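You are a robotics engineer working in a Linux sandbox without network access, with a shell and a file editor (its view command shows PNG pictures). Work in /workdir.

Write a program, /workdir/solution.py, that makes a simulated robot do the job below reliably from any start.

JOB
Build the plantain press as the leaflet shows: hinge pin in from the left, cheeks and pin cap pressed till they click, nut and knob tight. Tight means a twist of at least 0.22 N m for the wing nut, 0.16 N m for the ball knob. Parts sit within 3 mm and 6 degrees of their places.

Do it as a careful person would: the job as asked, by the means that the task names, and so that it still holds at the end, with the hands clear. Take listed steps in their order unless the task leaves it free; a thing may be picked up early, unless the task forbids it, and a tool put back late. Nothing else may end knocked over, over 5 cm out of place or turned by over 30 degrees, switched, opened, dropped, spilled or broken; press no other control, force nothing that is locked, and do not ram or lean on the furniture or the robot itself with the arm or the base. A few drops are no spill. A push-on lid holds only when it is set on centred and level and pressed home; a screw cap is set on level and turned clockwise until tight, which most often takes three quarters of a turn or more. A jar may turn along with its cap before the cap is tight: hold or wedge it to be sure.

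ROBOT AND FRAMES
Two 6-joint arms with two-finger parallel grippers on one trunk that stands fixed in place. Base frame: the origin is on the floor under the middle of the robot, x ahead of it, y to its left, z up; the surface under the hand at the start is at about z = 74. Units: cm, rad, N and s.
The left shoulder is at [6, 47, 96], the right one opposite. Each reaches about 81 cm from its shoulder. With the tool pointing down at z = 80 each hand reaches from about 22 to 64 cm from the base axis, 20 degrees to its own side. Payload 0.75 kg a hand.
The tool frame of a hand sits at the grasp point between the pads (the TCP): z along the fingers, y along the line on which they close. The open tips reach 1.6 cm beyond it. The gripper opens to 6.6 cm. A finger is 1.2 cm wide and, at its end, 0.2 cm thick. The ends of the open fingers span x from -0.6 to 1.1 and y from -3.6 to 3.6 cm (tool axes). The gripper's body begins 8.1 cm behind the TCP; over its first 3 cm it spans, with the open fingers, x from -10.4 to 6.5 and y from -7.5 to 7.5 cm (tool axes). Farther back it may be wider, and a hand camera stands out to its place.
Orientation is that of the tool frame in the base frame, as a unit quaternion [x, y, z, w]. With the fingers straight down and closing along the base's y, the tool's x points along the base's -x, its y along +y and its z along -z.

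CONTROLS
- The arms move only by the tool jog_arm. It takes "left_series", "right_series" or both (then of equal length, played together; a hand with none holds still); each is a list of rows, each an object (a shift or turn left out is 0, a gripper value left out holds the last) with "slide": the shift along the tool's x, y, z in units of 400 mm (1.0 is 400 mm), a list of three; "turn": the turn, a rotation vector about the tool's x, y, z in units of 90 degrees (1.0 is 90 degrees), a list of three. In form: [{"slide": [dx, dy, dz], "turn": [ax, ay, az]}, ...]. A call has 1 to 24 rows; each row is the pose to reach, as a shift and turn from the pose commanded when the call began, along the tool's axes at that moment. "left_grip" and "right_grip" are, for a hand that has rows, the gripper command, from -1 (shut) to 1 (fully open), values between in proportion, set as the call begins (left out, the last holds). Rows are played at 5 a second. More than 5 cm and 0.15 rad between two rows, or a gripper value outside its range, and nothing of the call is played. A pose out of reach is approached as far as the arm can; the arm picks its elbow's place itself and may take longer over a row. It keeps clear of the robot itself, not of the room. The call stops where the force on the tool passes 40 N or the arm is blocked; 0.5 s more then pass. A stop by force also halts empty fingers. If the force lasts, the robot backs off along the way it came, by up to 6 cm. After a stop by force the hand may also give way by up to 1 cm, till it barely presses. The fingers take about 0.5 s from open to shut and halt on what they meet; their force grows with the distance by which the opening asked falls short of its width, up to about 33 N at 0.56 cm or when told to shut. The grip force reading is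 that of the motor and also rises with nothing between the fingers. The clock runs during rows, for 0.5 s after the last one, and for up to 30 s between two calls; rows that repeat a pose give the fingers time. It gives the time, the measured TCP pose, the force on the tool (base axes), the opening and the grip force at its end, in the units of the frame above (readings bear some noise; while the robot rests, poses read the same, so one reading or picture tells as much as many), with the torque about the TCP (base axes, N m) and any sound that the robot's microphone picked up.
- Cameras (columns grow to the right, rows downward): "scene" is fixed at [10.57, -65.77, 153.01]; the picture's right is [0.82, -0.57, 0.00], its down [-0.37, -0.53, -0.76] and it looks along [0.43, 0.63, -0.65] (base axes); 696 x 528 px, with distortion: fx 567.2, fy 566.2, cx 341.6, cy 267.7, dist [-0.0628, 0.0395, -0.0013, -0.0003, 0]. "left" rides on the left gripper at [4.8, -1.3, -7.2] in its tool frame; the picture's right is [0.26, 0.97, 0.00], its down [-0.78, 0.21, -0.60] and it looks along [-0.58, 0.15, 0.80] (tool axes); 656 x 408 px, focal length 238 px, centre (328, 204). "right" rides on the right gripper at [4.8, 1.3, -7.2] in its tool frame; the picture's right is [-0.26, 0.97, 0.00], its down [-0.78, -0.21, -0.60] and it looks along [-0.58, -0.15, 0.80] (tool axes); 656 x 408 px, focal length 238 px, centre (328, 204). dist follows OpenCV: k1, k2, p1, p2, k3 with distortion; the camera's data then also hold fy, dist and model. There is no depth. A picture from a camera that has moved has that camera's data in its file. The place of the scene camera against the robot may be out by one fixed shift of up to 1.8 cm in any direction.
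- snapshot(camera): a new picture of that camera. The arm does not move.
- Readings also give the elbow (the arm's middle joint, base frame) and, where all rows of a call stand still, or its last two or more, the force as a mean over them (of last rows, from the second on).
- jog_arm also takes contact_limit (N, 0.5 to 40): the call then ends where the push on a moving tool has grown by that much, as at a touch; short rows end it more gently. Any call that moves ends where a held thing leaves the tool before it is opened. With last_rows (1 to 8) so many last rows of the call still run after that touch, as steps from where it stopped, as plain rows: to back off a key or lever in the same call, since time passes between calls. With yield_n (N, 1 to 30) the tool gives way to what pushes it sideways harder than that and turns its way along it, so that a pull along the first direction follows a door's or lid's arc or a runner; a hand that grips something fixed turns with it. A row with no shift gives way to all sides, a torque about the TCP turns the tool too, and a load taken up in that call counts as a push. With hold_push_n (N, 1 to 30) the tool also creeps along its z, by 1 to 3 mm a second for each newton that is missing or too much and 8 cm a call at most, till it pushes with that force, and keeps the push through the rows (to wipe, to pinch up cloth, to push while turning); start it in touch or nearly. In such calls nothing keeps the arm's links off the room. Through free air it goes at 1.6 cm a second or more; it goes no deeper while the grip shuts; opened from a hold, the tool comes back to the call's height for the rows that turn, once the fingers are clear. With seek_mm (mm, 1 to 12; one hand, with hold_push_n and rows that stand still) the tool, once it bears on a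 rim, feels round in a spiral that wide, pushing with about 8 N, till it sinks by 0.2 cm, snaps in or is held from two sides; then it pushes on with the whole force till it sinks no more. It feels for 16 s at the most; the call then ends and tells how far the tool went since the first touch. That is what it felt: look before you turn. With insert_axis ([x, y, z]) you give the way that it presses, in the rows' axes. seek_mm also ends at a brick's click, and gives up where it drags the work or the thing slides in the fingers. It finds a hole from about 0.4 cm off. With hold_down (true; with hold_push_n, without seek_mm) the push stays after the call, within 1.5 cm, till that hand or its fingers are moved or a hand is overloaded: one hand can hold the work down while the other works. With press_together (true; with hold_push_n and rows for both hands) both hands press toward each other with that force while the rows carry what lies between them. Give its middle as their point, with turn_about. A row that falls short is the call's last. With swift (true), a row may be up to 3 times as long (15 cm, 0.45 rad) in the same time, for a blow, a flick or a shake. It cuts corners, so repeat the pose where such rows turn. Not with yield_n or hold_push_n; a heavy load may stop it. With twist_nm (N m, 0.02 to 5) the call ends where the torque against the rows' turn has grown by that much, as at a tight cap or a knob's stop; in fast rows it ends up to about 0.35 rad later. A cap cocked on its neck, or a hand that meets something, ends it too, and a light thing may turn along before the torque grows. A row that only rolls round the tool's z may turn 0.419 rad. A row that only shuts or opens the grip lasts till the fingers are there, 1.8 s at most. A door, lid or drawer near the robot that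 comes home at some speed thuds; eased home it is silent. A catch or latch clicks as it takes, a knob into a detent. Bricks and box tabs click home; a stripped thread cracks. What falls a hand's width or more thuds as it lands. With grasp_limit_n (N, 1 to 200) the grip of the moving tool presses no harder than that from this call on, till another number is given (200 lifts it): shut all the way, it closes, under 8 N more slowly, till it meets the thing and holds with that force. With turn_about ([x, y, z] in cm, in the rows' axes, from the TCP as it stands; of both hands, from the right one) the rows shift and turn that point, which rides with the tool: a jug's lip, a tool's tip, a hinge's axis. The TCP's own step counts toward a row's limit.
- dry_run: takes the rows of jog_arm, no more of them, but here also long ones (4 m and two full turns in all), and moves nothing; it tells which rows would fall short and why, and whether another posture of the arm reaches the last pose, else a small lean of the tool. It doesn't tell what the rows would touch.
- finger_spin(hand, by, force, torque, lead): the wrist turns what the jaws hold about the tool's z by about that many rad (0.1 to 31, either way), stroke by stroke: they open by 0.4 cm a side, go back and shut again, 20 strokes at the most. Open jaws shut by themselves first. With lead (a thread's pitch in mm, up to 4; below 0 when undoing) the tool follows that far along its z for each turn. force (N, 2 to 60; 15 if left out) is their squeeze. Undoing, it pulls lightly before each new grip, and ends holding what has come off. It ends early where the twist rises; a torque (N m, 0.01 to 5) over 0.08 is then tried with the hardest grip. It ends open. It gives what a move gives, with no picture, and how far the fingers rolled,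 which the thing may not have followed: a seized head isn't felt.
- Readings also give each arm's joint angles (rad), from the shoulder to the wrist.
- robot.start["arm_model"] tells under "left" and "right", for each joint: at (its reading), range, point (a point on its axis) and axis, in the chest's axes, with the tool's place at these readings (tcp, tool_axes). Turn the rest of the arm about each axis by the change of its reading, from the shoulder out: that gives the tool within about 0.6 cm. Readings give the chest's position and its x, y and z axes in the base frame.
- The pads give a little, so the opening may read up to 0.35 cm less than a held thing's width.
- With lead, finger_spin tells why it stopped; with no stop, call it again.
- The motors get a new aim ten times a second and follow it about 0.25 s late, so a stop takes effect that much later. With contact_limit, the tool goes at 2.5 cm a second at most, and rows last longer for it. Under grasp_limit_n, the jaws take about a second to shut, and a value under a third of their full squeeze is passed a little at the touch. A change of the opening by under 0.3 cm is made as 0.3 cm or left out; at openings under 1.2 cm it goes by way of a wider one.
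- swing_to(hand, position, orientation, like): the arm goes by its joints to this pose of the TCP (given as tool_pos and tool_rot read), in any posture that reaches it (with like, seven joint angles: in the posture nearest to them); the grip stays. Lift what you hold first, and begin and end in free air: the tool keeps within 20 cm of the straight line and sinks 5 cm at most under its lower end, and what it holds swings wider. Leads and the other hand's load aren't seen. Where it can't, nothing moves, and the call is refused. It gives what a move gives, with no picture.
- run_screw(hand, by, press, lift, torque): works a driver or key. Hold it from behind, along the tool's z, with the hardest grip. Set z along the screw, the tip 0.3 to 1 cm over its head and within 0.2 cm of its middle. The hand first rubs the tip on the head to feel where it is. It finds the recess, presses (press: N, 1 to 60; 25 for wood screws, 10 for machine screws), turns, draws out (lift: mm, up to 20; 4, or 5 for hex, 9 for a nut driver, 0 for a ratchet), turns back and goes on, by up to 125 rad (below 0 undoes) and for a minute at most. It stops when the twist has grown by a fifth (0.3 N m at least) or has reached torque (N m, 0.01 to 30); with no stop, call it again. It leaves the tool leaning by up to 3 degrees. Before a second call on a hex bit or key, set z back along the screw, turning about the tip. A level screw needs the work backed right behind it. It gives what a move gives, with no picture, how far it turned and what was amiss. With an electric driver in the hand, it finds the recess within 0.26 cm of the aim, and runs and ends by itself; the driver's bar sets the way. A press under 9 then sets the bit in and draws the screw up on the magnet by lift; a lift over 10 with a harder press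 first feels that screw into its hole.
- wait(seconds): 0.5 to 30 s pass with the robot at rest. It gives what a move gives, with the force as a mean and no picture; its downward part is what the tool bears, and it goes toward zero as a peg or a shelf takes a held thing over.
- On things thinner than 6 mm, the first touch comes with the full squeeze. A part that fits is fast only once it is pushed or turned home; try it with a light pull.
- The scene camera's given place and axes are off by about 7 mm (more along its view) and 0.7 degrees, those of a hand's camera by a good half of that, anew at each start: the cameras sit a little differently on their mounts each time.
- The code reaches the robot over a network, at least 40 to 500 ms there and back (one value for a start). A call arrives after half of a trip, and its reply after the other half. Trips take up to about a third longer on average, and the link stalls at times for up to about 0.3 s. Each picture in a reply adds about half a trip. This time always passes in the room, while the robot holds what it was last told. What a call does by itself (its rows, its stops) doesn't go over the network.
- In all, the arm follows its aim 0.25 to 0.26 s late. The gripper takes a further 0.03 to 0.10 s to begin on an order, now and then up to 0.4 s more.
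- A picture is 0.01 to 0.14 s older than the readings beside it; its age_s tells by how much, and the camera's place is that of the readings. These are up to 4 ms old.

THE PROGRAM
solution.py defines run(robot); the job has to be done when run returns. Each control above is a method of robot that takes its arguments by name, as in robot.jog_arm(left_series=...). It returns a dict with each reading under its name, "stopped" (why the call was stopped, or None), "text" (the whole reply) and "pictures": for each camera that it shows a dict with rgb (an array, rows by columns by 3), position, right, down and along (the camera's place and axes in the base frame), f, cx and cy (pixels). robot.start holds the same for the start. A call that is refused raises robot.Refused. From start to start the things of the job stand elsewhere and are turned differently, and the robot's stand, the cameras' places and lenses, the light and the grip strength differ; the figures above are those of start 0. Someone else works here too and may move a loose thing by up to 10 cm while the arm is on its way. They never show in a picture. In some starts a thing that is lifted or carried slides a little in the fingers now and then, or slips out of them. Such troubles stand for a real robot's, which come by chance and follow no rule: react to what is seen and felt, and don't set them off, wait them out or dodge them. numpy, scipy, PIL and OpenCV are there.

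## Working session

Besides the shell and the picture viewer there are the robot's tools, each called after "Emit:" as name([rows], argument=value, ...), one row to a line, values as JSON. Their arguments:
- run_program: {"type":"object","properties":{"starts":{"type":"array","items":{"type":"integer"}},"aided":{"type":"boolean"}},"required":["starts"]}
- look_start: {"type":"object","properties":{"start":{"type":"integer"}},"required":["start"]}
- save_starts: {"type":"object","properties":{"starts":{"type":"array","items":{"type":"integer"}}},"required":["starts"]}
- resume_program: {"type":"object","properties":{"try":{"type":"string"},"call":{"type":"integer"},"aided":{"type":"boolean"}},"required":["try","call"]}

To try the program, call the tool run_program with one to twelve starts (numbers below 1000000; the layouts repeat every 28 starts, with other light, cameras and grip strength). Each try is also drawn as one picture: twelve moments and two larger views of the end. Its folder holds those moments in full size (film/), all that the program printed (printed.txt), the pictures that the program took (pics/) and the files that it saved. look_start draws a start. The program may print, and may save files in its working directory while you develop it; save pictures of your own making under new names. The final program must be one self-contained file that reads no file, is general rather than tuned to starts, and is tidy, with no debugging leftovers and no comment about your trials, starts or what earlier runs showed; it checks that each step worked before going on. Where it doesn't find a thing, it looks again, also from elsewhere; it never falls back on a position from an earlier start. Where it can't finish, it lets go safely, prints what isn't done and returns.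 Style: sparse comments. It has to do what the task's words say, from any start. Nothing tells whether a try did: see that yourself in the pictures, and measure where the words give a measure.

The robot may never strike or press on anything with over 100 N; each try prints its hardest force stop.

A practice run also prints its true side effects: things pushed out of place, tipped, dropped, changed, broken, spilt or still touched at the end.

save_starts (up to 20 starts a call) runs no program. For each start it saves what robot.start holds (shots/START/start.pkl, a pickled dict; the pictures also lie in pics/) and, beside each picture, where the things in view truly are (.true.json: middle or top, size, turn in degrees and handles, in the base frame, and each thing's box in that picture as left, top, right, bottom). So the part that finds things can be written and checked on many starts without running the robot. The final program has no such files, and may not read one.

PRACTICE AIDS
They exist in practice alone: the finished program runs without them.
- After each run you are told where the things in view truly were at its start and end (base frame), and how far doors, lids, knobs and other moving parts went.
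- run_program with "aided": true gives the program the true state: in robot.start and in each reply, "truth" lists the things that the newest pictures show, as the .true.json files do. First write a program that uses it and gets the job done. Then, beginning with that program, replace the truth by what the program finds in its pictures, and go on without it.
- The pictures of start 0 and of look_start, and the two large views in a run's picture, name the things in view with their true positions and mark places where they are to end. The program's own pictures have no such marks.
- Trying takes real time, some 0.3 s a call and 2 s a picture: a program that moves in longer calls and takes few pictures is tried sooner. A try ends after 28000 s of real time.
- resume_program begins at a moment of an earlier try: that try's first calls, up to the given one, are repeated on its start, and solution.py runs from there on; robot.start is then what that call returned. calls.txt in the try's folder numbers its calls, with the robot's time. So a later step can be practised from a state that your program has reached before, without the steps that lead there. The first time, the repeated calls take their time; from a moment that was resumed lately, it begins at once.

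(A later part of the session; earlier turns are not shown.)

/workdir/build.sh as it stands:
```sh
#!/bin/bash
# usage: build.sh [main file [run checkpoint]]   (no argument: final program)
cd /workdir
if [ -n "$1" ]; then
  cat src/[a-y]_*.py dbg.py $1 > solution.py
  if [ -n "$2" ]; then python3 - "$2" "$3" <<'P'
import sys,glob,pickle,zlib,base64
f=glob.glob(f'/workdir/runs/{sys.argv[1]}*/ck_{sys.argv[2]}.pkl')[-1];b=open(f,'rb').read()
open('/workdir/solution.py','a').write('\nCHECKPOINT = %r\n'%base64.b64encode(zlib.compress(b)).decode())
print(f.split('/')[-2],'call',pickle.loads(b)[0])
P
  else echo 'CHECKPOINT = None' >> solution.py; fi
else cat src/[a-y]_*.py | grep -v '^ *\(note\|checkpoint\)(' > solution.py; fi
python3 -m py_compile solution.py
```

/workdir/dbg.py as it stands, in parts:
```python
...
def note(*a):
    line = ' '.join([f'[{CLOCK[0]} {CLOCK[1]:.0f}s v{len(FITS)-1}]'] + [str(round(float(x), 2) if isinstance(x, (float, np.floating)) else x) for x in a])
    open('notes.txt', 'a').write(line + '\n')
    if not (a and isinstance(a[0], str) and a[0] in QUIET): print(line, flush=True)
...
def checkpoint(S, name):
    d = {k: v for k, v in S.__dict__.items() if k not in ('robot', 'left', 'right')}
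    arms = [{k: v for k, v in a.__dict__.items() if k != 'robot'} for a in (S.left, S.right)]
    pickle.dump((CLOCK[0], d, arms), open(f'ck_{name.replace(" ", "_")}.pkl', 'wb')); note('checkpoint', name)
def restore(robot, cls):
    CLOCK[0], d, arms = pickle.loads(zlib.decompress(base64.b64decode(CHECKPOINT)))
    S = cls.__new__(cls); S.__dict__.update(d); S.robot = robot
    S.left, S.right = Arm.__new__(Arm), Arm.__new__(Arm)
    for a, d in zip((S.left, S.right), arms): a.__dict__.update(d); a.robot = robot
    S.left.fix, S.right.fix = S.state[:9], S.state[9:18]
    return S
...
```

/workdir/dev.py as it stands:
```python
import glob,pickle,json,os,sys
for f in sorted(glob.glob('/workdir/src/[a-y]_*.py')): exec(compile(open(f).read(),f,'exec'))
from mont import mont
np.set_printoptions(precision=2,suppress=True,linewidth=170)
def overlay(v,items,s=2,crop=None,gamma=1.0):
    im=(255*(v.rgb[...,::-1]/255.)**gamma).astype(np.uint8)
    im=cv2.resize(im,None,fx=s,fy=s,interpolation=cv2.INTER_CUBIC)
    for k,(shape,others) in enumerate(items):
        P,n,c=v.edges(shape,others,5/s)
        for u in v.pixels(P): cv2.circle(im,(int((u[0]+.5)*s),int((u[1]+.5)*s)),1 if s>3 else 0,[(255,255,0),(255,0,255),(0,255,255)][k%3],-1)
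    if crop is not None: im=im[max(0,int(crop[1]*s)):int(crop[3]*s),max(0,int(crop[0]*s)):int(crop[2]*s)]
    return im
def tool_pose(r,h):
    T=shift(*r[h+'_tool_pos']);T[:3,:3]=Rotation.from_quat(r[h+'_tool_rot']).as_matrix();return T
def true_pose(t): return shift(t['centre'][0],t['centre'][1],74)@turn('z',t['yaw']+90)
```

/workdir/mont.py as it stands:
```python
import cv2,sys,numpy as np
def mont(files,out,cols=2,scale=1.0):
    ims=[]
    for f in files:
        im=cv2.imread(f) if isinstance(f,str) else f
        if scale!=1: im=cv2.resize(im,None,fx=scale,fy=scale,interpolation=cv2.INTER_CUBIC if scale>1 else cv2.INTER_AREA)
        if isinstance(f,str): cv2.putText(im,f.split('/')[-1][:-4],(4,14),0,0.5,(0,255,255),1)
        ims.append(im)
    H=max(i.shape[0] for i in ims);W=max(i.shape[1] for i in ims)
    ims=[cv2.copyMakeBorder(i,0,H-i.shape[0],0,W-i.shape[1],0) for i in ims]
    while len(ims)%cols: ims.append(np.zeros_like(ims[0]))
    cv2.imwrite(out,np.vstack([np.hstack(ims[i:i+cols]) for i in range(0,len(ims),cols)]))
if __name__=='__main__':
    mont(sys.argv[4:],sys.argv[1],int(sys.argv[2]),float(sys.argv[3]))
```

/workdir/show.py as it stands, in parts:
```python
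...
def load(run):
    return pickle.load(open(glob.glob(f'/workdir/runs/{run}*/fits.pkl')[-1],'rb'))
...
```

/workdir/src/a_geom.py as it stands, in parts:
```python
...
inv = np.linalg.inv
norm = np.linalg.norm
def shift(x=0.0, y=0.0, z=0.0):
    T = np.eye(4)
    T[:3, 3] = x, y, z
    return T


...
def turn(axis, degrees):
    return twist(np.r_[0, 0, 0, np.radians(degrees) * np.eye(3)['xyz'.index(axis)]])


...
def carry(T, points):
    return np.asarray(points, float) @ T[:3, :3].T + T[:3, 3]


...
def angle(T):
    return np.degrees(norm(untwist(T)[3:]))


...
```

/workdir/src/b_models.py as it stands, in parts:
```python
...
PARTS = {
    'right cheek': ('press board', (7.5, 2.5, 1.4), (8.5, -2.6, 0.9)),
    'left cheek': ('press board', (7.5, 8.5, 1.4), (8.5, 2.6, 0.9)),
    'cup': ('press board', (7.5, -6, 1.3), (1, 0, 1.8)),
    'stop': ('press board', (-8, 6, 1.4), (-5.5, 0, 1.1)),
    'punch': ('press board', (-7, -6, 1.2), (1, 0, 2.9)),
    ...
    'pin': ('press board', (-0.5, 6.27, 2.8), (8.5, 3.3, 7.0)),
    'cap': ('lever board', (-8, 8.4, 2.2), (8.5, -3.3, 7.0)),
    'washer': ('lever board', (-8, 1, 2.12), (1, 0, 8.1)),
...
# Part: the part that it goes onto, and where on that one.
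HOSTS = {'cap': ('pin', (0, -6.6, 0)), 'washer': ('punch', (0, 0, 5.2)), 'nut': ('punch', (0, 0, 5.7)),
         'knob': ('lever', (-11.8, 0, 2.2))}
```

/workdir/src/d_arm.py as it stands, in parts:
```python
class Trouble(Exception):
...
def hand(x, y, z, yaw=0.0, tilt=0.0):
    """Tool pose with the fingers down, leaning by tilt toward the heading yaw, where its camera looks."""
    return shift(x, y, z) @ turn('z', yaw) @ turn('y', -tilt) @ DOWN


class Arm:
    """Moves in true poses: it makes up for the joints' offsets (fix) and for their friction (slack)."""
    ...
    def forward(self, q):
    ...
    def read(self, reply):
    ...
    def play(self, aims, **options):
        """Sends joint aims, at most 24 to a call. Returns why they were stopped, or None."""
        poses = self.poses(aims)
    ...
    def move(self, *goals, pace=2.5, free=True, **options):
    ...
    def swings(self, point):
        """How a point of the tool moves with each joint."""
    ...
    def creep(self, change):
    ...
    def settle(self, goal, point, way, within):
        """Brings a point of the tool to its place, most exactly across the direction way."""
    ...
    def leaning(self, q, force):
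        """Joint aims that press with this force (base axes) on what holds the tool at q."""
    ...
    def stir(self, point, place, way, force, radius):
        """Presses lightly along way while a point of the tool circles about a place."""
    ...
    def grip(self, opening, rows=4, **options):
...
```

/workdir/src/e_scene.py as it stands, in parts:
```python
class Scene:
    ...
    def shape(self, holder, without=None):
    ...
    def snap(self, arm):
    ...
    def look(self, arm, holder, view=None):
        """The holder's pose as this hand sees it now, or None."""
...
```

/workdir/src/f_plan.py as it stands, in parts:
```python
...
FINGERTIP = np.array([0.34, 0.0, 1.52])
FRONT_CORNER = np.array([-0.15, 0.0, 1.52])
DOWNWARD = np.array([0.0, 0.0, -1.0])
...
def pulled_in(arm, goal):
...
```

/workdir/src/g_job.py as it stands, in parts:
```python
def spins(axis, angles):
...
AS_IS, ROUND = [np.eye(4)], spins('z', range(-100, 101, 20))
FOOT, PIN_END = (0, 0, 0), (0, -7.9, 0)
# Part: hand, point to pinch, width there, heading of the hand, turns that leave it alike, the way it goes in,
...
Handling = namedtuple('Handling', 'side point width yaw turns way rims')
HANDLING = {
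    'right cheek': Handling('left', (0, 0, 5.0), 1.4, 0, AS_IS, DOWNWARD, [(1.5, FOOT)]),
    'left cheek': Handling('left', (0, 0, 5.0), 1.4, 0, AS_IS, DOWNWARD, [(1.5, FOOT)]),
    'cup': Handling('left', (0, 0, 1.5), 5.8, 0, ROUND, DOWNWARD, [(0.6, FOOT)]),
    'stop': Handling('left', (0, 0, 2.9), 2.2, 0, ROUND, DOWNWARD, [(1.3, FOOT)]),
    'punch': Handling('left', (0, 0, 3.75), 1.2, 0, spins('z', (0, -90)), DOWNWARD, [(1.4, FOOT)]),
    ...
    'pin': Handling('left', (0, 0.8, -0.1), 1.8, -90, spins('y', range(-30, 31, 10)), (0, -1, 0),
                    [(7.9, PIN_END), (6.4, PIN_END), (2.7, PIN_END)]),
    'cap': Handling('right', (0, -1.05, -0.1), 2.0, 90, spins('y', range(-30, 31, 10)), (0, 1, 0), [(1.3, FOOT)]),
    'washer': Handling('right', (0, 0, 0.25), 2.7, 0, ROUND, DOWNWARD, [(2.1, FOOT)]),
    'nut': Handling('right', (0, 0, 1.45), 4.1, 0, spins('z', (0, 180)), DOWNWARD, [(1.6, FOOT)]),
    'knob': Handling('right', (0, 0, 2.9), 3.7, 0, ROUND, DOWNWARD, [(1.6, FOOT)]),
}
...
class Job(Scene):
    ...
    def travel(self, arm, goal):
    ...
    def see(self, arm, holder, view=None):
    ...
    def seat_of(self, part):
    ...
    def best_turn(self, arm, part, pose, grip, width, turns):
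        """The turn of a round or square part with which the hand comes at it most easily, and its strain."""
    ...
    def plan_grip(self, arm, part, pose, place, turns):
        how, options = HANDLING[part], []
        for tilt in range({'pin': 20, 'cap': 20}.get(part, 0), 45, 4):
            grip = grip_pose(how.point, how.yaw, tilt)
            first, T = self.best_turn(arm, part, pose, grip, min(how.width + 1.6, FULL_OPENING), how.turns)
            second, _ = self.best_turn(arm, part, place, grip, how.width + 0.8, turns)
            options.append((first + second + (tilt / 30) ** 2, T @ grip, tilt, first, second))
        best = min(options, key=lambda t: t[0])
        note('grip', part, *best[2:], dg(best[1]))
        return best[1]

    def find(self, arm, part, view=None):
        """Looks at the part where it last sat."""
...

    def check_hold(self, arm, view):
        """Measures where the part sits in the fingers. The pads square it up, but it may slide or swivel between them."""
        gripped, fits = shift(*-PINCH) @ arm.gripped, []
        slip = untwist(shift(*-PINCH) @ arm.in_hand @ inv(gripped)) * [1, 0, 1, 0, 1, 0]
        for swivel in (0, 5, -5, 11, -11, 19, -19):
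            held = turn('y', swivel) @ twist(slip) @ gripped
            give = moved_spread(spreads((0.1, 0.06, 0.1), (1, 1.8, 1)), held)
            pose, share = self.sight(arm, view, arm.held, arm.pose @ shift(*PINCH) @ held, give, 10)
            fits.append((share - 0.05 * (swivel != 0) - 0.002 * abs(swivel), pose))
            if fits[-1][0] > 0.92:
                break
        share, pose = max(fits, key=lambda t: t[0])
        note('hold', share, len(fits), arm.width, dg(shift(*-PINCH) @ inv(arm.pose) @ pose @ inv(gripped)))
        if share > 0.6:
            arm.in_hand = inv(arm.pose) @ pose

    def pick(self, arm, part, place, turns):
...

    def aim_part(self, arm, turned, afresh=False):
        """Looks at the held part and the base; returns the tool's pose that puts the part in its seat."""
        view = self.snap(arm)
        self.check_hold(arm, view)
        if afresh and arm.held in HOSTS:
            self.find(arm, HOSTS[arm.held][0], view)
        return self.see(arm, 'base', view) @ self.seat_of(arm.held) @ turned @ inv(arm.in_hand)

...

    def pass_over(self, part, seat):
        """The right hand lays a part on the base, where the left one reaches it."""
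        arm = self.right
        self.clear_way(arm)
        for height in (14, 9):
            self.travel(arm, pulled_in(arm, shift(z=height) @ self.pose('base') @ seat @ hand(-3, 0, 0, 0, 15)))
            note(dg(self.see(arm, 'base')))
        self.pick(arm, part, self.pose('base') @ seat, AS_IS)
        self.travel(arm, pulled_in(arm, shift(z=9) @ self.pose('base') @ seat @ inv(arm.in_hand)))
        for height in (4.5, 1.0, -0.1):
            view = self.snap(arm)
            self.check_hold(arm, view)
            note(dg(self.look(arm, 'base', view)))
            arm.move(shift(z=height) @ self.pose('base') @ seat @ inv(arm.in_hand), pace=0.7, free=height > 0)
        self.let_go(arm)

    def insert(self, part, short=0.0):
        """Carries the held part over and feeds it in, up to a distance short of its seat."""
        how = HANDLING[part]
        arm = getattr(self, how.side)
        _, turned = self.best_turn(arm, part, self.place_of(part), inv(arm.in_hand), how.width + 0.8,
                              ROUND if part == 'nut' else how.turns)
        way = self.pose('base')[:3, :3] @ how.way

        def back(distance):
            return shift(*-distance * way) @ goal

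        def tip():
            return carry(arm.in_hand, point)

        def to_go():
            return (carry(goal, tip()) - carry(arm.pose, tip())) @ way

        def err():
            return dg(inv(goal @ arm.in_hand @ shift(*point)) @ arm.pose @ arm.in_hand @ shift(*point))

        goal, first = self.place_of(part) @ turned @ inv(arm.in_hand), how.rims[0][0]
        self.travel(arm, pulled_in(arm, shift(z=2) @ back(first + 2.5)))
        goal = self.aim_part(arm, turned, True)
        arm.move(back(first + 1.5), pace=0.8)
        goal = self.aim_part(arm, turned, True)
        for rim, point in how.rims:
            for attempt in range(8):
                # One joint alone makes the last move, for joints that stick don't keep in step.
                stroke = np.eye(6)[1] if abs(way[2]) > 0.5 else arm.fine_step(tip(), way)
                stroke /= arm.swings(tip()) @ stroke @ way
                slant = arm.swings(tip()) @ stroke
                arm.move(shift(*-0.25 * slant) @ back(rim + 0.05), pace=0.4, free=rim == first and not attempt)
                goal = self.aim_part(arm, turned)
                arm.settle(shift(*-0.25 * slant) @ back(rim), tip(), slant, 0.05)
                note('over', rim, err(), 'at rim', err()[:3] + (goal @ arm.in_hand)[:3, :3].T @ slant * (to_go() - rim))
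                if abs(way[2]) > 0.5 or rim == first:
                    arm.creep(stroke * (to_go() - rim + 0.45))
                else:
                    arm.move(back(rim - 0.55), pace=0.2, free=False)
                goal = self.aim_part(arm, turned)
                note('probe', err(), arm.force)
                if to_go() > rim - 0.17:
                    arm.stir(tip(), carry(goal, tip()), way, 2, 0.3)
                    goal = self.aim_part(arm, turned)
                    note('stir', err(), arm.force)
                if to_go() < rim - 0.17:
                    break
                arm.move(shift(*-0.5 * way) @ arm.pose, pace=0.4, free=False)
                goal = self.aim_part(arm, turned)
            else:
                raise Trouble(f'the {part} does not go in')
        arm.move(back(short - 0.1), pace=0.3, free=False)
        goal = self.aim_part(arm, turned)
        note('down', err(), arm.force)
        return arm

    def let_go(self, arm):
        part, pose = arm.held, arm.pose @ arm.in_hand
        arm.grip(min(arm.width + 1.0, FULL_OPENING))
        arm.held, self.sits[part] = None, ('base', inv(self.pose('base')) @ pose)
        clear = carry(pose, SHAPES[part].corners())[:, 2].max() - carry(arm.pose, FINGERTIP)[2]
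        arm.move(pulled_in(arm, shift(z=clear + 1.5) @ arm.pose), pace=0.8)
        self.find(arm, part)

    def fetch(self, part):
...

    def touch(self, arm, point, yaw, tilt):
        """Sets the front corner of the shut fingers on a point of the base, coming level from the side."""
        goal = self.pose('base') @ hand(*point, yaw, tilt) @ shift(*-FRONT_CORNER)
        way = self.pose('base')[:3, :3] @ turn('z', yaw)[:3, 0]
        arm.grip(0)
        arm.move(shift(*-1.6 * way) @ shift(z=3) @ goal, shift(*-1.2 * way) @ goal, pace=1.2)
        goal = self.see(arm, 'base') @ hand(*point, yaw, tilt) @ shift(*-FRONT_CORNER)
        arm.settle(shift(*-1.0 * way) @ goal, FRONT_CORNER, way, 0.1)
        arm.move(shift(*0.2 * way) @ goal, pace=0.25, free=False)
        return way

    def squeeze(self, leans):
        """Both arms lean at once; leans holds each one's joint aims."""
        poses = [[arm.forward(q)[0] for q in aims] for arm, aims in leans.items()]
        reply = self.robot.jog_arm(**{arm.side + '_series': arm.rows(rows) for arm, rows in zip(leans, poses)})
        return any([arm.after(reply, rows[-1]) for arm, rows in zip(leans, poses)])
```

```bash
cd /workdir && python3 - <<'E'
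p='src/f_plan.py';s=open(p).read()
s=s.replace("FRONT_CORNER = np.array([-0.15, 0.0, 1.52])","FRONT_CORNER = np.array([-0.6, 0.0, 1.6])")
open(p,'w').write(s)
p='src/b_models.py';s=open(p).read()
s=s.replace("(8.5, -3.3, 7.0)","(8.5, -3.5, 7.0)").replace("('pin', (0, -6.6, 0))","('pin', (0, -6.8, 0))")
open(p,'w').write(s)
p='src/g_job.py';s=open(p).read()
s=s.replace("[(7.9, PIN_END), (6.4, PIN_END), (2.7, PIN_END)]","[(7.9, PIN_END), (6.4, FOOT), (2.7, FOOT)]")
s=s.replace("(0, -1.05, -0.1), 2.0, 90, spins('y', range(-30, 31, 10)), (0, 1, 0), [(1.3, FOOT)]","(0, -0.9, 0.17), 2.0, 90, spins('y', range(-30, 31, 10)), (0, 1, 0), [(1.1, FOOT)]")
s=s.replace("{'pin': 20, 'cap': 20}","{'pin': 16, 'cap': 16}")
s=s.replace("def check_hold(self, arm, view):","def check_hold(self, arm, view, swivels=SWIVELS):").replace("for swivel in (0, 5, -5, 11, -11, 19, -19):","for swivel in swivels:")
s=s.replace("FOOT, PIN_END =","SWIVELS = (0, 5, -5, 11, -11, 19, -19)\nFOOT, PIN_END =")
s=s.replace("def aim_part(self, arm, turned, afresh=False):","def aim_part(self, arm, turned, afresh=False, entered=False):").replace("""        self.check_hold(arm, view)
        if afresh""","""        self.check_hold(arm, view, (0,) if entered else SWIVELS)
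        if afresh""")
a=s.index("        for rim, point in how.rims:");b=s.index("    def let_go(")
s=s[:a]+'''        for rim, point in how.rims:
            inside = rim < first
            for attempt in range(8):
                # Downward, the shoulder alone makes the last move, for joints that stick don't keep in step.
                slant = arm.swings(tip())[:, 1] if upright else way
                stroke, slant = np.eye(6)[1] / (slant @ way), slant / (slant @ way)
                arm.move(shift(*-0.25 * slant) @ back(rim + 0.05), pace=0.4, free=not (inside or attempt))
                goal = self.aim_part(arm, turned, entered=inside)
                arm.settle(shift(*-0.25 * slant) @ back(rim), tip(), slant, 0.05 if upright else 0.08)
                note('over', rim, err(), 'at rim', err()[:3] + (goal @ arm.in_hand)[:3, :3].T @ slant * (to_go() - rim))
                if upright:
                    arm.creep(stroke * (to_go() - rim + 0.45))
                else:
                    arm.move(back(rim - 0.5), pace=0.2, free=False)
                goal = self.aim_part(arm, turned, entered=inside)
                note('probe', err(), arm.force)
                if to_go() > rim - 0.17:
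                    arm.stir(tip(), carry(goal, tip()), way, 2 + inside, 0.3)
                    goal = self.aim_part(arm, turned, entered=inside)
                    note('stir', err(), arm.force)
                if to_go() < rim - 0.17:
                    break
                arm.move(shift(*-0.5 * way) @ arm.pose, pace=0.4, free=False)
                goal = self.aim_part(arm, turned, entered=inside)
            else:
                raise Trouble(f'the {part} does not go in')
        arm.move(back(short - 0.1), pace=0.3, free=False)
        goal = self.aim_part(arm, turned, entered=True)
        note('down', err(), arm.force)
        return arm

'''+s[b:]
s=s.replace("""        way = self.pose('base')[:3, :3] @ how.way

        def back""","""        way, upright = self.pose('base')[:3, :3] @ how.way, how.way is DOWNWARD

        def back""")
a=s.index("    def touch(");b=s.index("    def squeeze(")
s=s[:a]+'''    def touch(self, arm, point, yaw, gap):
        """Brings the front corner of the shut fingers level to a point of the base; the part may stand out by gap."""
        def pose(distance):
            return base @ shift(*point) @ turn('z', yaw) @ hand(-distance, 0, -0.1, 0, 45) @ shift(*-FRONT_CORNER)

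        base = self.pose('base')
        way = base[:3, :3] @ turn('z', yaw)[:3, 0]
        arm.grip(0)
        arm.move(shift(z=3) @ pose(gap + 1.6), pose(gap + 0.8), pace=1.2)
        base = self.see(arm, 'base')
        arm.settle(pose(gap + 0.35), FRONT_CORNER, way, 0.1)
        arm.move(pose(0), pace=0.25, free=False)
        arm.play([arm.leaning(arm.q, force * way) for force in (2, 4, 5, 5, 3, 2)])
        note('touch', arm.force, carry(inv(self.see(arm, 'base')) @ arm.pose, FRONT_CORNER))
        return way

'''+s[b:]
s=s.replace("def pass_over(self, part, seat):","def pass_over(self, part, seat, turns=AS_IS):")
open(p,'w').write(s)
E
cat > m3.py <<'E'
def main(robot):
    S=restore(robot,Job);p='pin';S.left.busy=S.right.busy=False
    for k in ('right cheek','left cheek','cup','stop'): S.sits[k]='base',shift(*PARTS[k][2])
    for k in ('punch','lever'): S.sits[k][1][2,3]=PARTS[k][2][2]
    S.fetch(p);checkpoint(S,'got '+p);arm=S.insert(p,.3)
    S.let_go(arm)
    way=S.touch(arm,(8.5,4.5,7.0),-90,.5)
    S.sits['pin']='base',shift(*PARTS['pin'][2]);arm.busy=True;arm.heard=''
    checkpoint(S,p)
    p='cap'
    S.fetch(p);checkpoint(S,'got '+p);arm=S.insert(p,.4);checkpoint(S,'cap on')
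    S.let_go(arm)
    S.touch(arm,(8.5,-5.55,7.0),90,.3)
    L,R=S.left,S.right;q=L.q,R.q;R.heard='';last=2
    checkpoint(S,'both')
    for force in range(9,46,3):
        fs=np.r_[np.linspace(last,force,4)[1:],force];last=force
        st=S.squeeze({L:[L.leaning(q[0],f*way) for f in fs],R:[R.leaning(q[1],-f*way) for f in fs]})
        note(force,L.force,R.force,*[(a.forward(a.q)[0]-a.forward(k)[0])[:3,3] for a,k in zip((L,R),q)],*[norm((a.aim-a.forward(a.q)[0])[:3,3]) for a in (L,R)])
        if st: break
    if not st:
        fs=np.linspace(force,0,10)
        S.squeeze({L:[L.leaning(q[0],f*way) for f in fs],R:[R.leaning(q[1],-f*way) for f in fs]})
    for a,s in ((R,1),(L,-1)):
        a.move(shift(*s*1.5*way)@a.pose,shift(*s*2*way)@shift(z=4)@a.pose,pace=1,free=False)
        S.find(a,'cap' if a is R else 'pin')
    L.busy=False
    checkpoint(S,'cap')
E
./build.sh m3.py 031 lever
```

```text
031_start0 call 272
```

Emit:
resume_program(try="031_start0", call=272)

```text
start 0: the program ran to its end; ended at 646 s after 93 calls; force stops 0; side effects: none; picture: runs/035_start0/film.png
truly, at the start (base frame, cm): press base middle [58.1, 11.1, 75.2], turned -87.0 degrees; lever stop middle [44.3, 41.8, 77.7], turned -89.0 degrees; cup mould middle [60.1, 30.2, 76.6], turned -89.0 degrees; punch middle [45.6, 29.9, 78.8], turned -89.0 degrees; press lever middle [48.5, -17.2, 78.1], turned -92.0 degrees; hinge pin middle [51.8, 38.9, 76.8], turned 1.0 degrees; thick washer middle [41.1, -8.4, 76.3], turned -92.0 degrees; hinge cheek middle [59.8, 44.7, 79.4], turned -89.0 degrees; hinge cheek middle [59.9, 38.7, 79.4], turned -89.0 degrees; pin cap middle [41.3, -1.9, 76.2], turned -2.0 degrees; wing nut middle [49.3, -3.7, 76.3], turned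 -92.0 degrees; ball knob middle [56.7, -5.4, 77.7], turned -92.0 degrees; press board middle [52.5, 36.0, 75.4], turned -89.0 degrees; lever board middle [49.1, -9.7, 75.4], turned -92.0 degrees
truly, at the end (base frame, cm): press base middle [37.1, 10.7, 75.2], turned -89.0 degrees; lever stop middle [31.6, 10.6, 77.5], turned -149.0 degrees; cup mould middle [38.1, 10.6, 77.1], turned -109.0 degrees; punch middle [38.0, 10.7, 80.5], turned -179.0 degrees; press lever middle [35.9, 10.7, 81.8], turned -89.0 degrees; hinge pin middle [45.6, 10.8, 80.9], turned -180.0 degrees; thick washer middle [41.1, -8.4, 76.3], turned -92.0 degrees; hinge cheek middle [45.5, 13.4, 79.0], turned -90.0 degrees; hinge cheek middle [45.6, 8.2, 79.0], turned -89.0 degrees; pin cap middle [45.6, 6.4, 80.9], turned 0.0 degrees; wing nut middle [49.2, -3.7, 76.3], turned -92.0 degrees; ball knob middle [56.7, -5.4, 77.7], turned -92.0 degrees; lever board middle [49.0, -9.6, 75.4], turned -92.0 degrees; press board middle [52.2, 36.0, 75.4], turned -88.0 degrees; press leaflet middle [79.0, -27.6, 87.3], turned -87.0 degrees
  0.02 -0.12 -0.02  0.18] [-5.5  1.4 -1.3]
[298 534s v8] over 6.4 [-0.04  6.87 -0.02  0.1   0.22  0.33] at rim [-0.04  6.4  -0.02]
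[300 537s v9] probe [-0.03  5.99  0.09  0.44  0.09  0.3 ] [-6.6  3.  -1. ]
[303 543s v10] over 2.7 [-0.02  3.07 -0.01  0.65  0.58  0.36] at rim [-0.01  2.7  -0.02]
[305 545s v11] probe [ 0.1   2.24 -0.08  0.28  0.09  0.22] [ 3.3 -1.4  0. ]
[307 548s v12] down [ 0.05  0.38 -0.07  0.62  0.38 -0.3 ] [ 0.9 -0.4 -0.5]
[310 553s v13] find pin 1.0 [ 0.02  0.39 -0.04  0.33 20.4  -0.04]
[319 568s v15] touch [ 1.2  1.4 -2. ] [8.44 4.44 6.84]
[319 568s v15] checkpoint pin
[319 568s v15] grip cap 20 1.02 2.92 [  -0.     -1.      1.41 -116.4   116.4    20.53]
[323 578s v16] find cap 0.99 [-0.01  0.02 -0.02  0.09 -0.    0.15]
[325 581s v17] find cap 1.0 [-0.02  0.04 -0.04  0.14 -0.    0.41]
[327 583s v18] find cap 0.94 [-0.03  0.04 -0.06  0.13 -0.01  0.27]
[327 583s v18] at grip [ 0.03  0.08  0.1   0.11 -0.13 -0.05]
[328 586s v18] width 1.9
[330 589s v19] checkpoint got cap
[332 595s v20] find pin 0.38 [-0.01  0.06  0.02 -0.21 -0.   -0.42]
[334 597s v21] find pin 0.48 [ 0.   -0.06 -0.02  0.23  0.    0.49]
[339 606s v22] over 1.1 [-0.06 -1.33  0.03  0.12  0.04  0.61] at rim [-0.06 -1.1   0.03]
[341 608s v23] probe [ 0.03 -0.69  0.08  0.05  0.39 -0.1 ] [-4.4 -8.9  0.7]
[343 611s v24] down [ 0.06 -0.35 -0.01 -0.07  0.18 -0.13] [-3.7 -6.   1.3]
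[343 611s v24] checkpoint cap on
[346 615s v25] find cap 0.76 [ -0.04  -0.45  -0.     0.81 -30.14  -2.5 ]
[353 628s v27] touch [ 4.9  2.6 -1.7] [ 8.19 -5.23  6.9 ]
[353 628s v27] checkpoint both
[354 630s v27] 9 [-1.2 11.1  0.2] [ 3.5 -7.7 -0.2] [0.13 0.05 0.23] [ 0.1   0.01 -0.01] 3.21 4.39
[355 631s v27] 12 [-1.6 14.5  1. ] [  1.9 -12.2  -0.3] [0.15 0.04 0.26] [ 0.09  0.02 -0.03] 4.1 5.46
[356 633s v27] 15 [ 1.8 16.7  0. ] [ -1.9 -17.1   0.2] [0.15 0.05 0.27] [-0.05  0.07 -0.05] 5.01 6.47
[357 634s v27] 18 [ 1.7 21.3  0. ] [ -1.3 -20.   -0.3] [0.16 0.06 0.28] [-0.12  0.15 -0.03] 5.94 7.48
[358 636s v27] ROBOT jog_arm ['heard: snap']
[358 636s v27] 21 [ 1.5 25.2  0.3] [  5.2 -18.4  -1.8] [0.23 0.05 0.33] [-0.14  0.18 -0.06] 6.87 8.6
[359 638s v27] ROBOT jog_arm ['stopped in row 4 (left hand): the arm was blocked (hand on something outside)']
[361 640s v27] 24 [ 1.7 -0.3 -0.4] [-3.1 -2.9 -0.8] [0.31 0.03 0.32] [-0.31  0.07 -0.14] 1.31 1.98
[363 642s v28] find cap 1.0 [ -0.03  -0.27   0.09   0.45 -30.14  -1.72]
[365 646s v29] find pin 1.0 [ 0.05  0.04 -0.01  0.04 -0.    0.14]
[365 646s v29] checkpoint cap
```

```bash
cd /workdir && cat > t8.py <<'E'
exec(open('/workdir/dev.py').read())
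c,d,arms=pickle.load(open('runs/035_start0/ck_both.pkl','rb'))
A={}
for s,x in zip(('left','right'),arms): a=Arm.__new__(Arm);a.__dict__.update(x);A[s]=a
for f in sorted(glob.glob('runs/*/log.pkl')):
    try: L=pickle.load(open(f,'rb'))
    except Exception as e: continue
    for l in L:
        if 'aims' not in l or 'stopped' not in l: continue
        a=A[l['side']];aims=np.array(l['aims'])
        if aims.ndim!=2 or aims.shape[1]!=6: continue
        if l['stopped'] or (abs(aims[-1]-l['q']).max()>.09):
            lag=[norm((a.forward(q)[0]-a.forward(l['q'])[0])[:3,3]) for q in aims]
            print(f[5:15],l['call'],l['side'],len(aims),str(l['stopped'])[:44],'jl',(1e3*(aims[-1]-l['q'])).round(),'cart',np.round(lag[-4:],1),l['force'])
L,R=A['left'],A['right'];way=np.array([0,-1.,0])
for f in (18,21,24):
  for a,s in ((L,1),(R,-1)): print(f,a.side,(1e3*(a.leaning(a.q,s*f*way)-a.q)).round(),(a.forward(a.leaning(a.q,s*f*way))[0]-a.forward(a.q)[0])[:3,3],angle(inv(a.forward(a.leaning(a.q,s*f*way))[0])@a.forward(a.q)[0]))
E
python3 t8.py | cut -c1-210 | tail -50; grep -h -A0 "blocked" runs/*/printed.txt | cut -c1-140 | sort | uniq | tail -20
```

```text
025_start0 45 left 9 stopped in row 7 (left hand): the arm was bl jl [ 97. -28.  42.  11.  -0.   3.] cart [8.3 8.7 7.6 5. ] [-1.1  2.  -0.4]
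025_start0 48 left 9 stopped in row 7 (left hand): the arm was bl jl [ 94. -23.  32.   9.  10.   1.] cart [7.9 8.4 7.3 4.7] [-2.2  3.1  0.3]
025_start0 51 left 9 stopped in row 8 (left hand): the arm was bl jl [ 81. -23.  19.  -1.  12.   6.] cart [7.  7.3 6.3 3.9] [-2.9  2.4 -0.9]
025_start0 54 left 9 stopped in row 7 (left hand): the arm was bl jl [86.  4. 14. -9. 20. 18.] cart [7.4 7.7 6.6 4.2] [-0.2  1.  -0.1]
025_start0 57 left 9 stopped in row 8 (left hand): the arm was bl jl [82.  1. 19. -8. 12.  8.] cart [7.2 7.4 6.3 4. ] [-1.  -0.5 -0.4]
025_start0 60 left 9 stopped in row 7 (left hand): the arm was bl jl [ 88.   5.   7. -12.  14.  16.] cart [7.4 7.6 6.5 4.1] [-0.7 -0.4 -0.2]
025_start0 63 left 9 stopped in row 7 (left hand): the arm was bl jl [89.  5.  6. -8. 15. 19.] cart [7.5 7.7 6.6 4.2] [ 0.5  0.9 -1.1]
025_start0 66 left 9 stopped in row 7 (left hand): the arm was bl jl [ 88.   4.   8. -12.  15.  24.] cart [7.4 7.6 6.5 4.1] [-0.7 -0.5 -1.4]
025_start0 69 left 9 stopped in row 7 (left hand): the arm was bl jl [87.  2. 10. -8. 11. 17.] cart [7.4 7.6 6.5 4.1] [ 0.1  0.1 -0.3]
025_start0 72 left 9 stopped in row 7 (left hand): the arm was bl jl [ 88.   2.   7. -14.  17.  17.] cart [7.4 7.6 6.5 4.1] [ 0.6  0.8 -0.6]
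026_start0 30 left 12 stopped in row 9 (left hand): the arm was bl jl [ 46. -33.  48.  42.  68.  -7.] cart [12.7 12.7  7.7  4.3] [-8.8  4.   0.5]
026_start0 33 left 12 stopped in row 9 (left hand): the arm was bl jl [ 33.  -8.  -2.  50. 122. -20.] cart [13.9 13.9  7.9  3.9] [-0.9 -0.1  0. ]
026_start0 36 left 12 stopped in row 10 (left hand): the arm was b jl [ 58. -83. 152.  23. -28. -22.] cart [16.1 16.1  9.1  4.5] [-0.6  1.5 -0.3]
026_start0 39 left 12 stopped in row 10 (left hand): the arm was b jl [  72. -126.  232.    1. -118.  -14.] cart [16.1 16.1  9.2  4.7] [-1.   0.7 -0.7]
026_start0 42 left 12 stopped in row 10 (left hand): the arm was b jl [  83. -135.  249.   -5. -145.   -2.] cart [16.3 16.3  9.6  5. ] [-1.4  1.6  0.8]
026_start0 45 left 12 stopped in row 10 (left hand): the arm was b jl [  89. -129.  247.    6. -147.    3.] cart [16.5 16.5  9.9  5.5] [-4.9  3.4  0.5]
026_start0 48 left 12 stopped in row 10 (left hand): the arm was b jl [  88. -121.  222.    2. -137.    7.] cart [16.1 16.1  9.6  5.2] [-1.9  0.3 -0.4]
026_start0 51 left 12 stopped in row 10 (left hand): the arm was b jl [  79. -115.  222.   10. -145.   -3.] cart [14.7 14.7  8.9  4.9] [-3.7  3.4  0.9]
026_start0 54 left 12 stopped in row 10 (left hand): the arm was b jl [  89. -103.  186.   -3. -120.   15.] cart [15.5 15.5  9.2  4.9] [ 0.8  0.3 -0.2]
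026_start0 57 left 12 stopped in row 9 (left hand): the arm was bl jl [  84.  -91.  162.   -2. -110.   11.] cart [14.1 14.1  8.4  4.5] [ 1.7 -1.  -1.7]
026_start0 60 left 12 stopped in row 10 (left hand): the arm was b jl [  97.  -86.  154.   -0. -104.   21.] cart [15.1 15.1  9.1  5. ] [-1.   1.8 -0.7]
026_start0 63 left 12 stopped in row 10 (left hand): the arm was b jl [  98.  -84.  153.    3. -111.   28.] cart [14.9 14.9  9.1  5. ] [-1.2  1.6 -0.6]
026_start0 66 left 12 stopped in row 10 (left hand): the arm was b jl [  95.  -88.  151.    4. -103.   25.] cart [14.6 14.6  8.8  4.9] [-0.1  0.1  0. ]
026_start0 69 left 12 stopped in row 9 (left hand): the arm was bl jl [107. -77. 136.   6. -95.  37.] cart [14.8 14.8  9.2  5.2] [ 0.4  0.6 -0.5]
026_start0 72 left 12 stopped in row 9 (left hand): the arm was bl jl [ 87. -70. 114.   2. -88.  24.] cart [13.4 13.4  7.9  4.1] [-2.2  2.8 -0.3]
026_start0 75 left 12 stopped in row 9 (left hand): the arm was bl jl [ 66. -43.  55. -14. -55.  12.] cart [11.7 11.7  6.2  2.7] [-1.7  3.  -0.8]
026_start3 31 left 12 stopped in row 8 (left hand): the arm was bl jl [ 97. -56.  88.  -3. -66.  27.] cart [12.2 12.2  7.9  4.8] [-2.1  1.6 -0.7]
026_start3 34 left 12 stopped in row 10 (left hand): the arm was b jl [119. -75. 118.   0. -87.  47.] cart [16.1 16.1 10.   5.8] [-0.2 -0.8 -1.4]
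026_start3 37 left 12 stopped in row 9 (left hand): the arm was bl jl [133. -72. 111.  -3. -86.  57.] cart [17.6 17.6 10.9  6.3] [ 0.5  0.2 -1.2]
026_start3 40 left 12 stopped in row 9 (left hand): the arm was bl jl [128. -70. 108.   7. -85.  54.] cart [17.3 17.3 10.7  6.2] [ 0.5 -0.4 -1.1]
026_start3 43 left 12 stopped in row 9 (left hand): the arm was bl jl [133. -68. 101.   3. -79.  59.] cart [17.3 17.3 10.8  6.3] [-0.3  0.1 -1.3]
026_start3 46 left 12 stopped in row 9 (left hand): the arm was bl jl [134. -65.  94.   3. -72.  61.] cart [17.2 17.2 10.7  6.3] [-0.4  0.3 -1.4]
026_start3 49 left 12 stopped in row 9 (left hand): the arm was bl jl [122. -55.  75.  -6. -62.  59.] cart [16.3 16.3  9.9  5.6] [-1.5  3.6 -1.5]
026_start3 52 left 12 stopped in row 9 (left hand): the arm was bl jl [102. -47.  60.  -3. -48.  43.] cart [15.3 15.3  8.9  4.7] [-0.4  0.5 -0.9]
026_start3 55 left 12 stopped in row 9 (left hand): the arm was bl jl [ 87. -40.  48. -11. -49.  40.] cart [14.3 14.3  7.9  3.8] [-1.5  1.3 -1.4]
026_start3 58 left 12 stopped in row 10 (left hand): the arm was b jl [ 68. -31.  31. -26. -36.  32.] cart [13.2 13.2  6.8  2.7] [-2.1  2.7 -1.2]
027_start3 34 left 4 None jl [95. -5.  9. 28. 37.  4.] cart [6.3 6.3 6.3 6.3] [22.41 -2.04  2.77]
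027_start3 35 left 4 None jl [107.  -7.  17.  35.  26.  -0.] cart [7. 7. 7. 7.] [18.96  2.92  3.17]
027_start3 36 left 4 None jl [122.  -3.  13.  34.  31.   4.] cart [7.9 7.9 7.9 7.9] [24.43  0.35  4.56]
027_start3 38 left 4 stopped in row 3 (left hand): the arm was bl jl [134.  -7.  23.  39.  26.   2.] cart [8.6 8.6 8.6 8.6] [-6.1  4.3  0.5]
027_start3 45 left 4 None jl [ 97. -22.   4.  30.  27.  -3.] cart [6.4 6.4 6.4 6.4] [18.2   1.02 -1.81]
027_start3 46 left 4 None jl [111. -22.   7.  33.  23.   0.] cart [7.3 7.3 7.3 7.3] [21.28  1.01 -0.74]
027_start3 47 left 4 None jl [121. -17.   3.  42.  23.  -1.] cart [7.9 7.9 7.9 7.9] [18.49  5.14  0.47]
027_start3 49 left 4 stopped in row 3 (left hand): the arm was bl jl [136. -16.   4.  40.  15.   4.] cart [8.6 8.6 8.6 8.6] [-5.9  5.2  0.5]
18 left [101. -25. -14.  56.  17.  -2.] [-2.57 -4.82  2.29] 5.5452082884778555
18 right [102. -31. -24.  51. -10.  -1.] [-4.67  5.02  3.34] 5.9187466659866725
21 left [118. -26. -16.  64.  20.  -2.] [-3.13 -5.56  2.47] 6.393788874882672
21 right [119. -32. -26.  59. -11.  -1.] [-5.58  5.72  3.59] 6.736211519227361
24 left [135. -26. -18.  72.  23.  -2.] [-3.7  -6.29  2.66] 7.251597184736197
24 right [136. -33. -29.  66. -12.  -1.] [-6.5   6.41  3.84] 7.56457772395017
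[50 74s v17] ROBOT jog_arm ['stopped in row 8 (left hand): the arm was blocked (hand on something outside); the commanded pose is now the me
[50 76s v16] ROBOT jog_arm ['stopped in row 10 (left hand): the arm was blocked (hand on something outside)']
[51 83s v16] ROBOT jog_arm ['stopped in row 9 (left hand): the arm was blocked (hand on something outside)']
[53 78s v18] ROBOT jog_arm ['stopped in row 7 (left hand): the arm was blocked (hand on something outside); the commanded pose is now the me
[53 80s v17] ROBOT jog_arm ['stopped in row 10 (left hand): the arm was blocked (hand on something outside)']
[54 88s v17] ROBOT jog_arm ['stopped in row 9 (left hand): the arm was blocked (hand on something outside)']
[56 81s v19] ROBOT jog_arm ['stopped in row 8 (left hand): the arm was blocked (hand on something outside); the commanded pose is now the me
[56 84s v18] ROBOT jog_arm ['stopped in row 9 (left hand): the arm was blocked (hand on something outside)']
[57 92s v18] ROBOT jog_arm ['stopped in row 10 (left hand): the arm was blocked (hand on something outside)']
[59 85s v20] ROBOT jog_arm ['stopped in row 7 (left hand): the arm was blocked (hand on something outside); the commanded pose is now the me
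[59 89s v19] ROBOT jog_arm ['stopped in row 10 (left hand): the arm was blocked (hand on something outside)']
[62 88s v21] ROBOT jog_arm ['stopped in row 7 (left hand): the arm was blocked (hand on something outside); the commanded pose is now the me
[62 93s v20] ROBOT jog_arm ['stopped in row 10 (left hand): the arm was blocked (hand on something outside)']
[65 92s v22] ROBOT jog_arm ['stopped in row 7 (left hand): the arm was blocked (hand on something outside); the commanded pose is now the me
[65 97s v21] ROBOT jog_arm ['stopped in row 10 (left hand): the arm was blocked (hand on something outside)']
[68 101s v22] ROBOT jog_arm ['stopped in row 9 (left hand): the arm was blocked (hand on something outside)']
[68 96s v23] ROBOT jog_arm ['stopped in row 7 (left hand): the arm was blocked (hand on something outside); the commanded pose is now the me
[71 105s v23] ROBOT jog_arm ['stopped in row 9 (left hand): the arm was blocked (hand on something outside)']
[71 99s v24] ROBOT jog_arm ['stopped in row 7 (left hand): the arm was blocked (hand on something outside); the commanded pose is now the me
[74 109s v24] ROBOT jog_arm ['stopped in row 9 (left hand): the arm was blocked (hand on something outside)']
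```

```bash
cd /workdir
cat > m4.py <<'E'
def main(robot):
    S=restore(robot,Job);way=-S.pose('base')[:3,1]
    L,R=S.left,S.right;q=L.q,R.q;R.heard='';last=2
    def go(fs):
        st=S.squeeze({L:[L.leaning(q[0],f*way) for f in fs],R:[R.leaning(q[1],-f*way) for f in fs]})
        note(fs,L.force,R.force,*[(a.forward(a.q)[0]-a.forward(k)[0])[:3,3] for a,k in zip((L,R),q)])
        return st
    go([4,7,10,13,15,15])
    for f in (19,23,27,31,35,39):
        if go([f]): break
    else: go([30,21,15,10,5,2])
E
./build.sh m4.py 035 both
```

```text
035_start0 call 353
```

Emit:
resume_program(try="035_start0", call=353)

```text
start 0: the program ran to its end; ended at 635 s after 5 calls; force stops 0; side effects: press pin is still touched; press pin cap is still touched; picture: runs/036_start0/film.png
truly, at the start (base frame, cm): press base middle [58.1, 11.1, 75.2], turned -87.0 degrees; lever stop middle [44.3, 41.8, 77.7], turned -89.0 degrees; cup mould middle [60.1, 30.2, 76.6], turned -89.0 degrees; punch middle [45.6, 29.9, 78.8], turned -89.0 degrees; press lever middle [48.5, -17.2, 78.1], turned -92.0 degrees; hinge pin middle [51.8, 38.9, 76.8], turned 1.0 degrees; thick washer middle [41.1, -8.4, 76.3], turned -92.0 degrees; hinge cheek middle [59.8, 44.7, 79.4], turned -89.0 degrees; hinge cheek middle [59.9, 38.7, 79.4], turned -89.0 degrees; pin cap middle [41.3, -1.9, 76.2], turned -2.0 degrees; wing nut middle [49.3, -3.7, 76.3], turned -92.0 degrees; ball knob middle [56.7, -5.4, 77.7], turned -92.0 degrees; press board middle [52.5, 36.0, 75.4], turned -89.0 degrees; lever board middle [49.1, -9.7, 75.4], turned -92.0 degrees
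truly, at the end (base frame, cm): press base middle [37.1, 10.7, 75.2], turned -89.0 degrees; lever stop middle [31.6, 10.6, 77.5], turned -149.0 degrees; cup mould middle [38.1, 10.6, 77.1], turned -109.0 degrees; punch middle [38.0, 10.7, 80.5], turned -179.0 degrees; press lever middle [35.9, 10.7, 81.8], turned -89.0 degrees; thick washer middle [41.1, -8.4, 76.3], turned -92.0 degrees; hinge cheek middle [45.6, 13.4, 79.0], turned -90.0 degrees; hinge cheek middle [45.6, 8.2, 79.0], turned -89.0 degrees; pin cap middle [45.6, 6.4, 80.9], turned 0.0 degrees; wing nut middle [49.2, -3.7, 76.3], turned -92.0 degrees; ball knob middle [56.7, -5.4, 77.7], turned -92.0 degrees; lever board middle [49.0, -9.6, 75.4], turned -92.0 degrees; press board middle [52.2, 36.0, 75.4], turned -88.0 degrees
[354 630s v-1] [4, 7, 10, 13, 15, 15] [-2.1 19.2  0.3] [  5.1 -13.1  -0.7] [0.16 0.04 0.25] [0.02 0.11 0.01]
[355 631s v-1] [19] [ 1.2 23.8  0.6] [  5.2 -15.9  -2. ] [0.26 0.04 0.35] [-0.    0.13 -0.  ]
[356 632s v-1] ROBOT jog_arm ['heard: snap', 'stopped in row 1 (left hand): the arm was blocked (hand on something outside)']
[358 634s v-1] [23] [-0.4  0.3 -1.2] [-2.  -3.1  0.8] [0.31 0.01 0.35] [-0.15  0.07 -0.01]
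```

```bash
cd /workdir && python3 - <<'E'
p='src/g_job.py';s=open(p).read()
s=s.replace("def squeeze(self, leans):","def squeeze(self, leans, **o):").replace("for arm, rows in zip(leans, poses)})","for arm, rows in zip(leans, poses)}, **o)")
open(p,'w').write(s)
E
cat > m4.py <<'E'
def main(robot):
    S=restore(robot,Job);way=-S.pose('base')[:3,1];x=S.pose('base')[:3,0]
    L,R=S.left,S.right;q=L.q,R.q;R.heard='';last=2
    def go(fs,k=0,**o):
        st=S.squeeze({L:[L.leaning(q[0],f*(way+.6*k*x)) for f in fs],R:[R.leaning(q[1],f*(-way+.4*k*x)) for f in fs]},**o)
        note(fs,L.force,R.force,*[(a.forward(a.q)[0]-a.forward(k)[0])[:3,3] for a,k in zip((L,R),q)])
        return st
    go([4,8,12,15,15],.45)
    for f in (19,23,26,29):
        if go([f,f],.45): break
    else: go([20,10,5,2],.45)
    go([8,16,28,28,16,8,2],.3)
    go([8,16,28,36,36,24,12,2],.3)
    go([8,16,28,40,50,50,38,26,14,2],.3)
E
./build.sh m4.py 035 both
```

```text
035_start0 call 353
```

Emit:
resume_program(try="035_start0", call=353)

```text
start 0: the program ran to its end; ended at 646 s after 13 calls; force stops 0; side effects: none; picture: runs/037_start0/film.png
truly, at the start (base frame, cm): press base middle [58.1, 11.1, 75.2], turned -87.0 degrees; lever stop middle [44.3, 41.8, 77.7], turned -89.0 degrees; cup mould middle [60.1, 30.2, 76.6], turned -89.0 degrees; punch middle [45.6, 29.9, 78.8], turned -89.0 degrees; press lever middle [48.5, -17.2, 78.1], turned -92.0 degrees; hinge pin middle [51.8, 38.9, 76.8], turned 1.0 degrees; thick washer middle [41.1, -8.4, 76.3], turned -92.0 degrees; hinge cheek middle [59.8, 44.7, 79.4], turned -89.0 degrees; hinge cheek middle [59.9, 38.7, 79.4], turned -89.0 degrees; pin cap middle [41.3, -1.9, 76.2], turned -2.0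 degrees; wing nut middle [49.3, -3.7, 76.3], turned -92.0 degrees; ball knob middle [56.7, -5.4, 77.7], turned -92.0 degrees; press board middle [52.5, 36.0, 75.4], turned -89.0 degrees; lever board middle [49.1, -9.7, 75.4], turned -92.0 degrees
truly, at the end (base frame, cm): press base middle [37.1, 10.7, 75.2], turned -89.0 degrees; lever stop middle [31.6, 10.6, 77.5], turned -149.0 degrees; cup mould middle [38.1, 10.7, 77.1], turned -109.0 degrees; punch middle [38.0, 10.8, 80.5], turned -179.0 degrees; press lever middle [35.9, 10.7, 81.8], turned -89.0 degrees; thick washer middle [41.1, -8.4, 76.3], turned -92.0 degrees; hinge cheek middle [45.5, 13.5, 79.0], turned -89.0 degrees; hinge cheek middle [45.6, 8.3, 79.0], turned -89.0 degrees; pin cap middle [45.6, 6.7, 80.9], turned 1.0 degrees; wing nut middle [49.2, -3.7, 76.3], turned -92.0 degrees; ball knob middle [56.7, -5.4, 77.7], turned -92.0 degrees; lever board middle [49.0, -9.6, 75.4], turned -92.0 degrees; press board middle [52.2, 36.0, 75.4], turned -88.0 degrees
[354 630s v-1] [4, 8, 12, 15, 15] [-3.9 16.4 -1.1] [  0.6 -14.2  -0.4] [0.45 0.02 0.3 ] [0.41 0.01 0.06]
[355 631s v-1] [19, 19] [ 0.3 19.5 -0.2] [  4.6 -14.4  -1.3] [0.67 0.03 0.45] [0.57 0.1  0.2 ]
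[356 632s v-1] [23, 23] [-3.8 22.7 -0.3] [  0.3 -18.8  -1. ] [0.78 0.03 0.48] [0.58 0.12 0.23]
[357 633s v-1] ROBOT jog_arm ['heard: snap']
[357 633s v-1] [26, 26] [-2.7 26.9  0.1] [  2.5 -21.9  -0.5] [0.97 0.02 0.63] [0.62 0.16 0.27]
[358 635s v-1] [29, 29] [-0.8 23.1 -1.2] [  2.  -24.5  -1.3] [ 1.11 -1.04  1.28] [0.39 0.5  0.44]
[359 636s v-1] [20, 10, 5, 2] [ 8.  -8.7  1.3] [ 0.6  0.2 -0.2] [ 0.89 -0.99  1.42] [-0.19  0.39  0.23]
[360 638s v-1] [8, 16, 28, 28, 16, 8, 2] [ 9.4 -7.8  2.1] [ 2.   0.6 -1.7] [ 0.88 -0.88  1.42] [-0.37  0.39  0.05]
[361 640s v-1] ROBOT jog_arm ['stopped in row 6 (right hand): the arm was blocked (hand on something outside)']
[363 642s v-1] [8, 16, 28, 36, 36, 24, 12, 2] [ 0.1  0.  -1.8] [ 0.1 -0.9 -0.6] [ 0.92 -1.06  1.58] [-0.05  0.38  0.3 ]
[364 644s v-1] ROBOT jog_arm ['stopped in row 6 (left hand): the arm was blocked (hand on something outside)']
[366 646s v-1] [8, 16, 28, 40, 50, 50, 38, 26, 14, 2] [ 2.7 -2.2 -1.7] [ 1.5  1.  -0.4] [ 1.19 -1.02  1.67] [0.83 0.65 1.31]
```

```bash
cd /workdir
python3 - <<'E'
p='src/g_job.py';s=open(p).read()
s=s.replace("def squeeze(self, leans, **o):","def squeeze(self, leans):").replace("for arm, rows in zip(leans, poses)}, **o)","for arm, rows in zip(leans, poses)})")
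s=s.replace("""    'washer': Handling('right', (0, 0, 0.25), 2.7, 0, ROUND, DOWNWARD, [(2.1, FOOT)]),
    'nut': Handling('right', (0, 0, 1.45), 4.1, 0, spins('z', (0, 180)), DOWNWARD, [(1.6, FOOT)]),
    'knob': Handling('right', (0, 0, 2.9), 3.7, 0, ROUND, DOWNWARD, [(1.6, FOOT)]),""","""    'washer': Handling('right', (0, 0, 0.25), 2.7, 0, ROUND, DOWNWARD, [(2.0, FOOT)]),
    'nut': Handling('left', (0, -0.3, 0.85), 1.7, 90, spins('z', (0, 180)), DOWNWARD, [(1.8, FOOT)]),
    'knob': Handling('left', (-0.3, 0, 2.3), 3.7, 0, ROUND, DOWNWARD, [(1.9, FOOT)]),""")
a=s.index("    def pass_over(");b=s.index("    def insert(")
s=s[:a]+'''    def pass_over(self, part, seat):
        """The right hand lays a part on the press, where the left one reaches it."""
        arm, how = self.right, HANDLING[part]
        turns = how.turns if part == 'lever' else ROUND
        self.pick(arm, part, self.pose('base') @ seat, turns)
        seat = seat @ self.best_turn(arm, part, self.pose('base') @ seat, inv(arm.in_hand), how.width + 0.8, turns)[1]
        self.travel(arm, pulled_in(arm, shift(z=9) @ self.pose('base') @ seat @ inv(arm.in_hand)))
        for height in (4.5, 1.0, -0.1):
            view = self.snap(arm)
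            self.check_hold(arm, view)
            self.look(arm, 'base', view)
            arm.move(shift(z=height) @ self.pose('base') @ seat @ inv(arm.in_hand), pace=0.7, free=height > 0)
        self.let_go(arm)

'''+s[b:]
open(p,'w').write(s)
E
cat > m4.py <<'E'
def main(robot):
    S=restore(robot,Job);S.sits['cap']='base',shift(*PARTS['cap'][2])
    p='washer';S.fetch(p);checkpoint(S,'got '+p);arm=S.insert(p,.7);S.let_go(arm)
    S.sits[p]='base',S.seat_of(p);S.find(arm,p);checkpoint(S,p)
    p='nut';S.pass_over(p,shift(-5,0,8.1));checkpoint(S,'relay nut')
    S.fetch(p);checkpoint(S,'got '+p);arm=S.insert(p,1.5);checkpoint(S,'nut on')
E
./build.sh m4.py 035 cap
```

```text
035_start0 call 365
```

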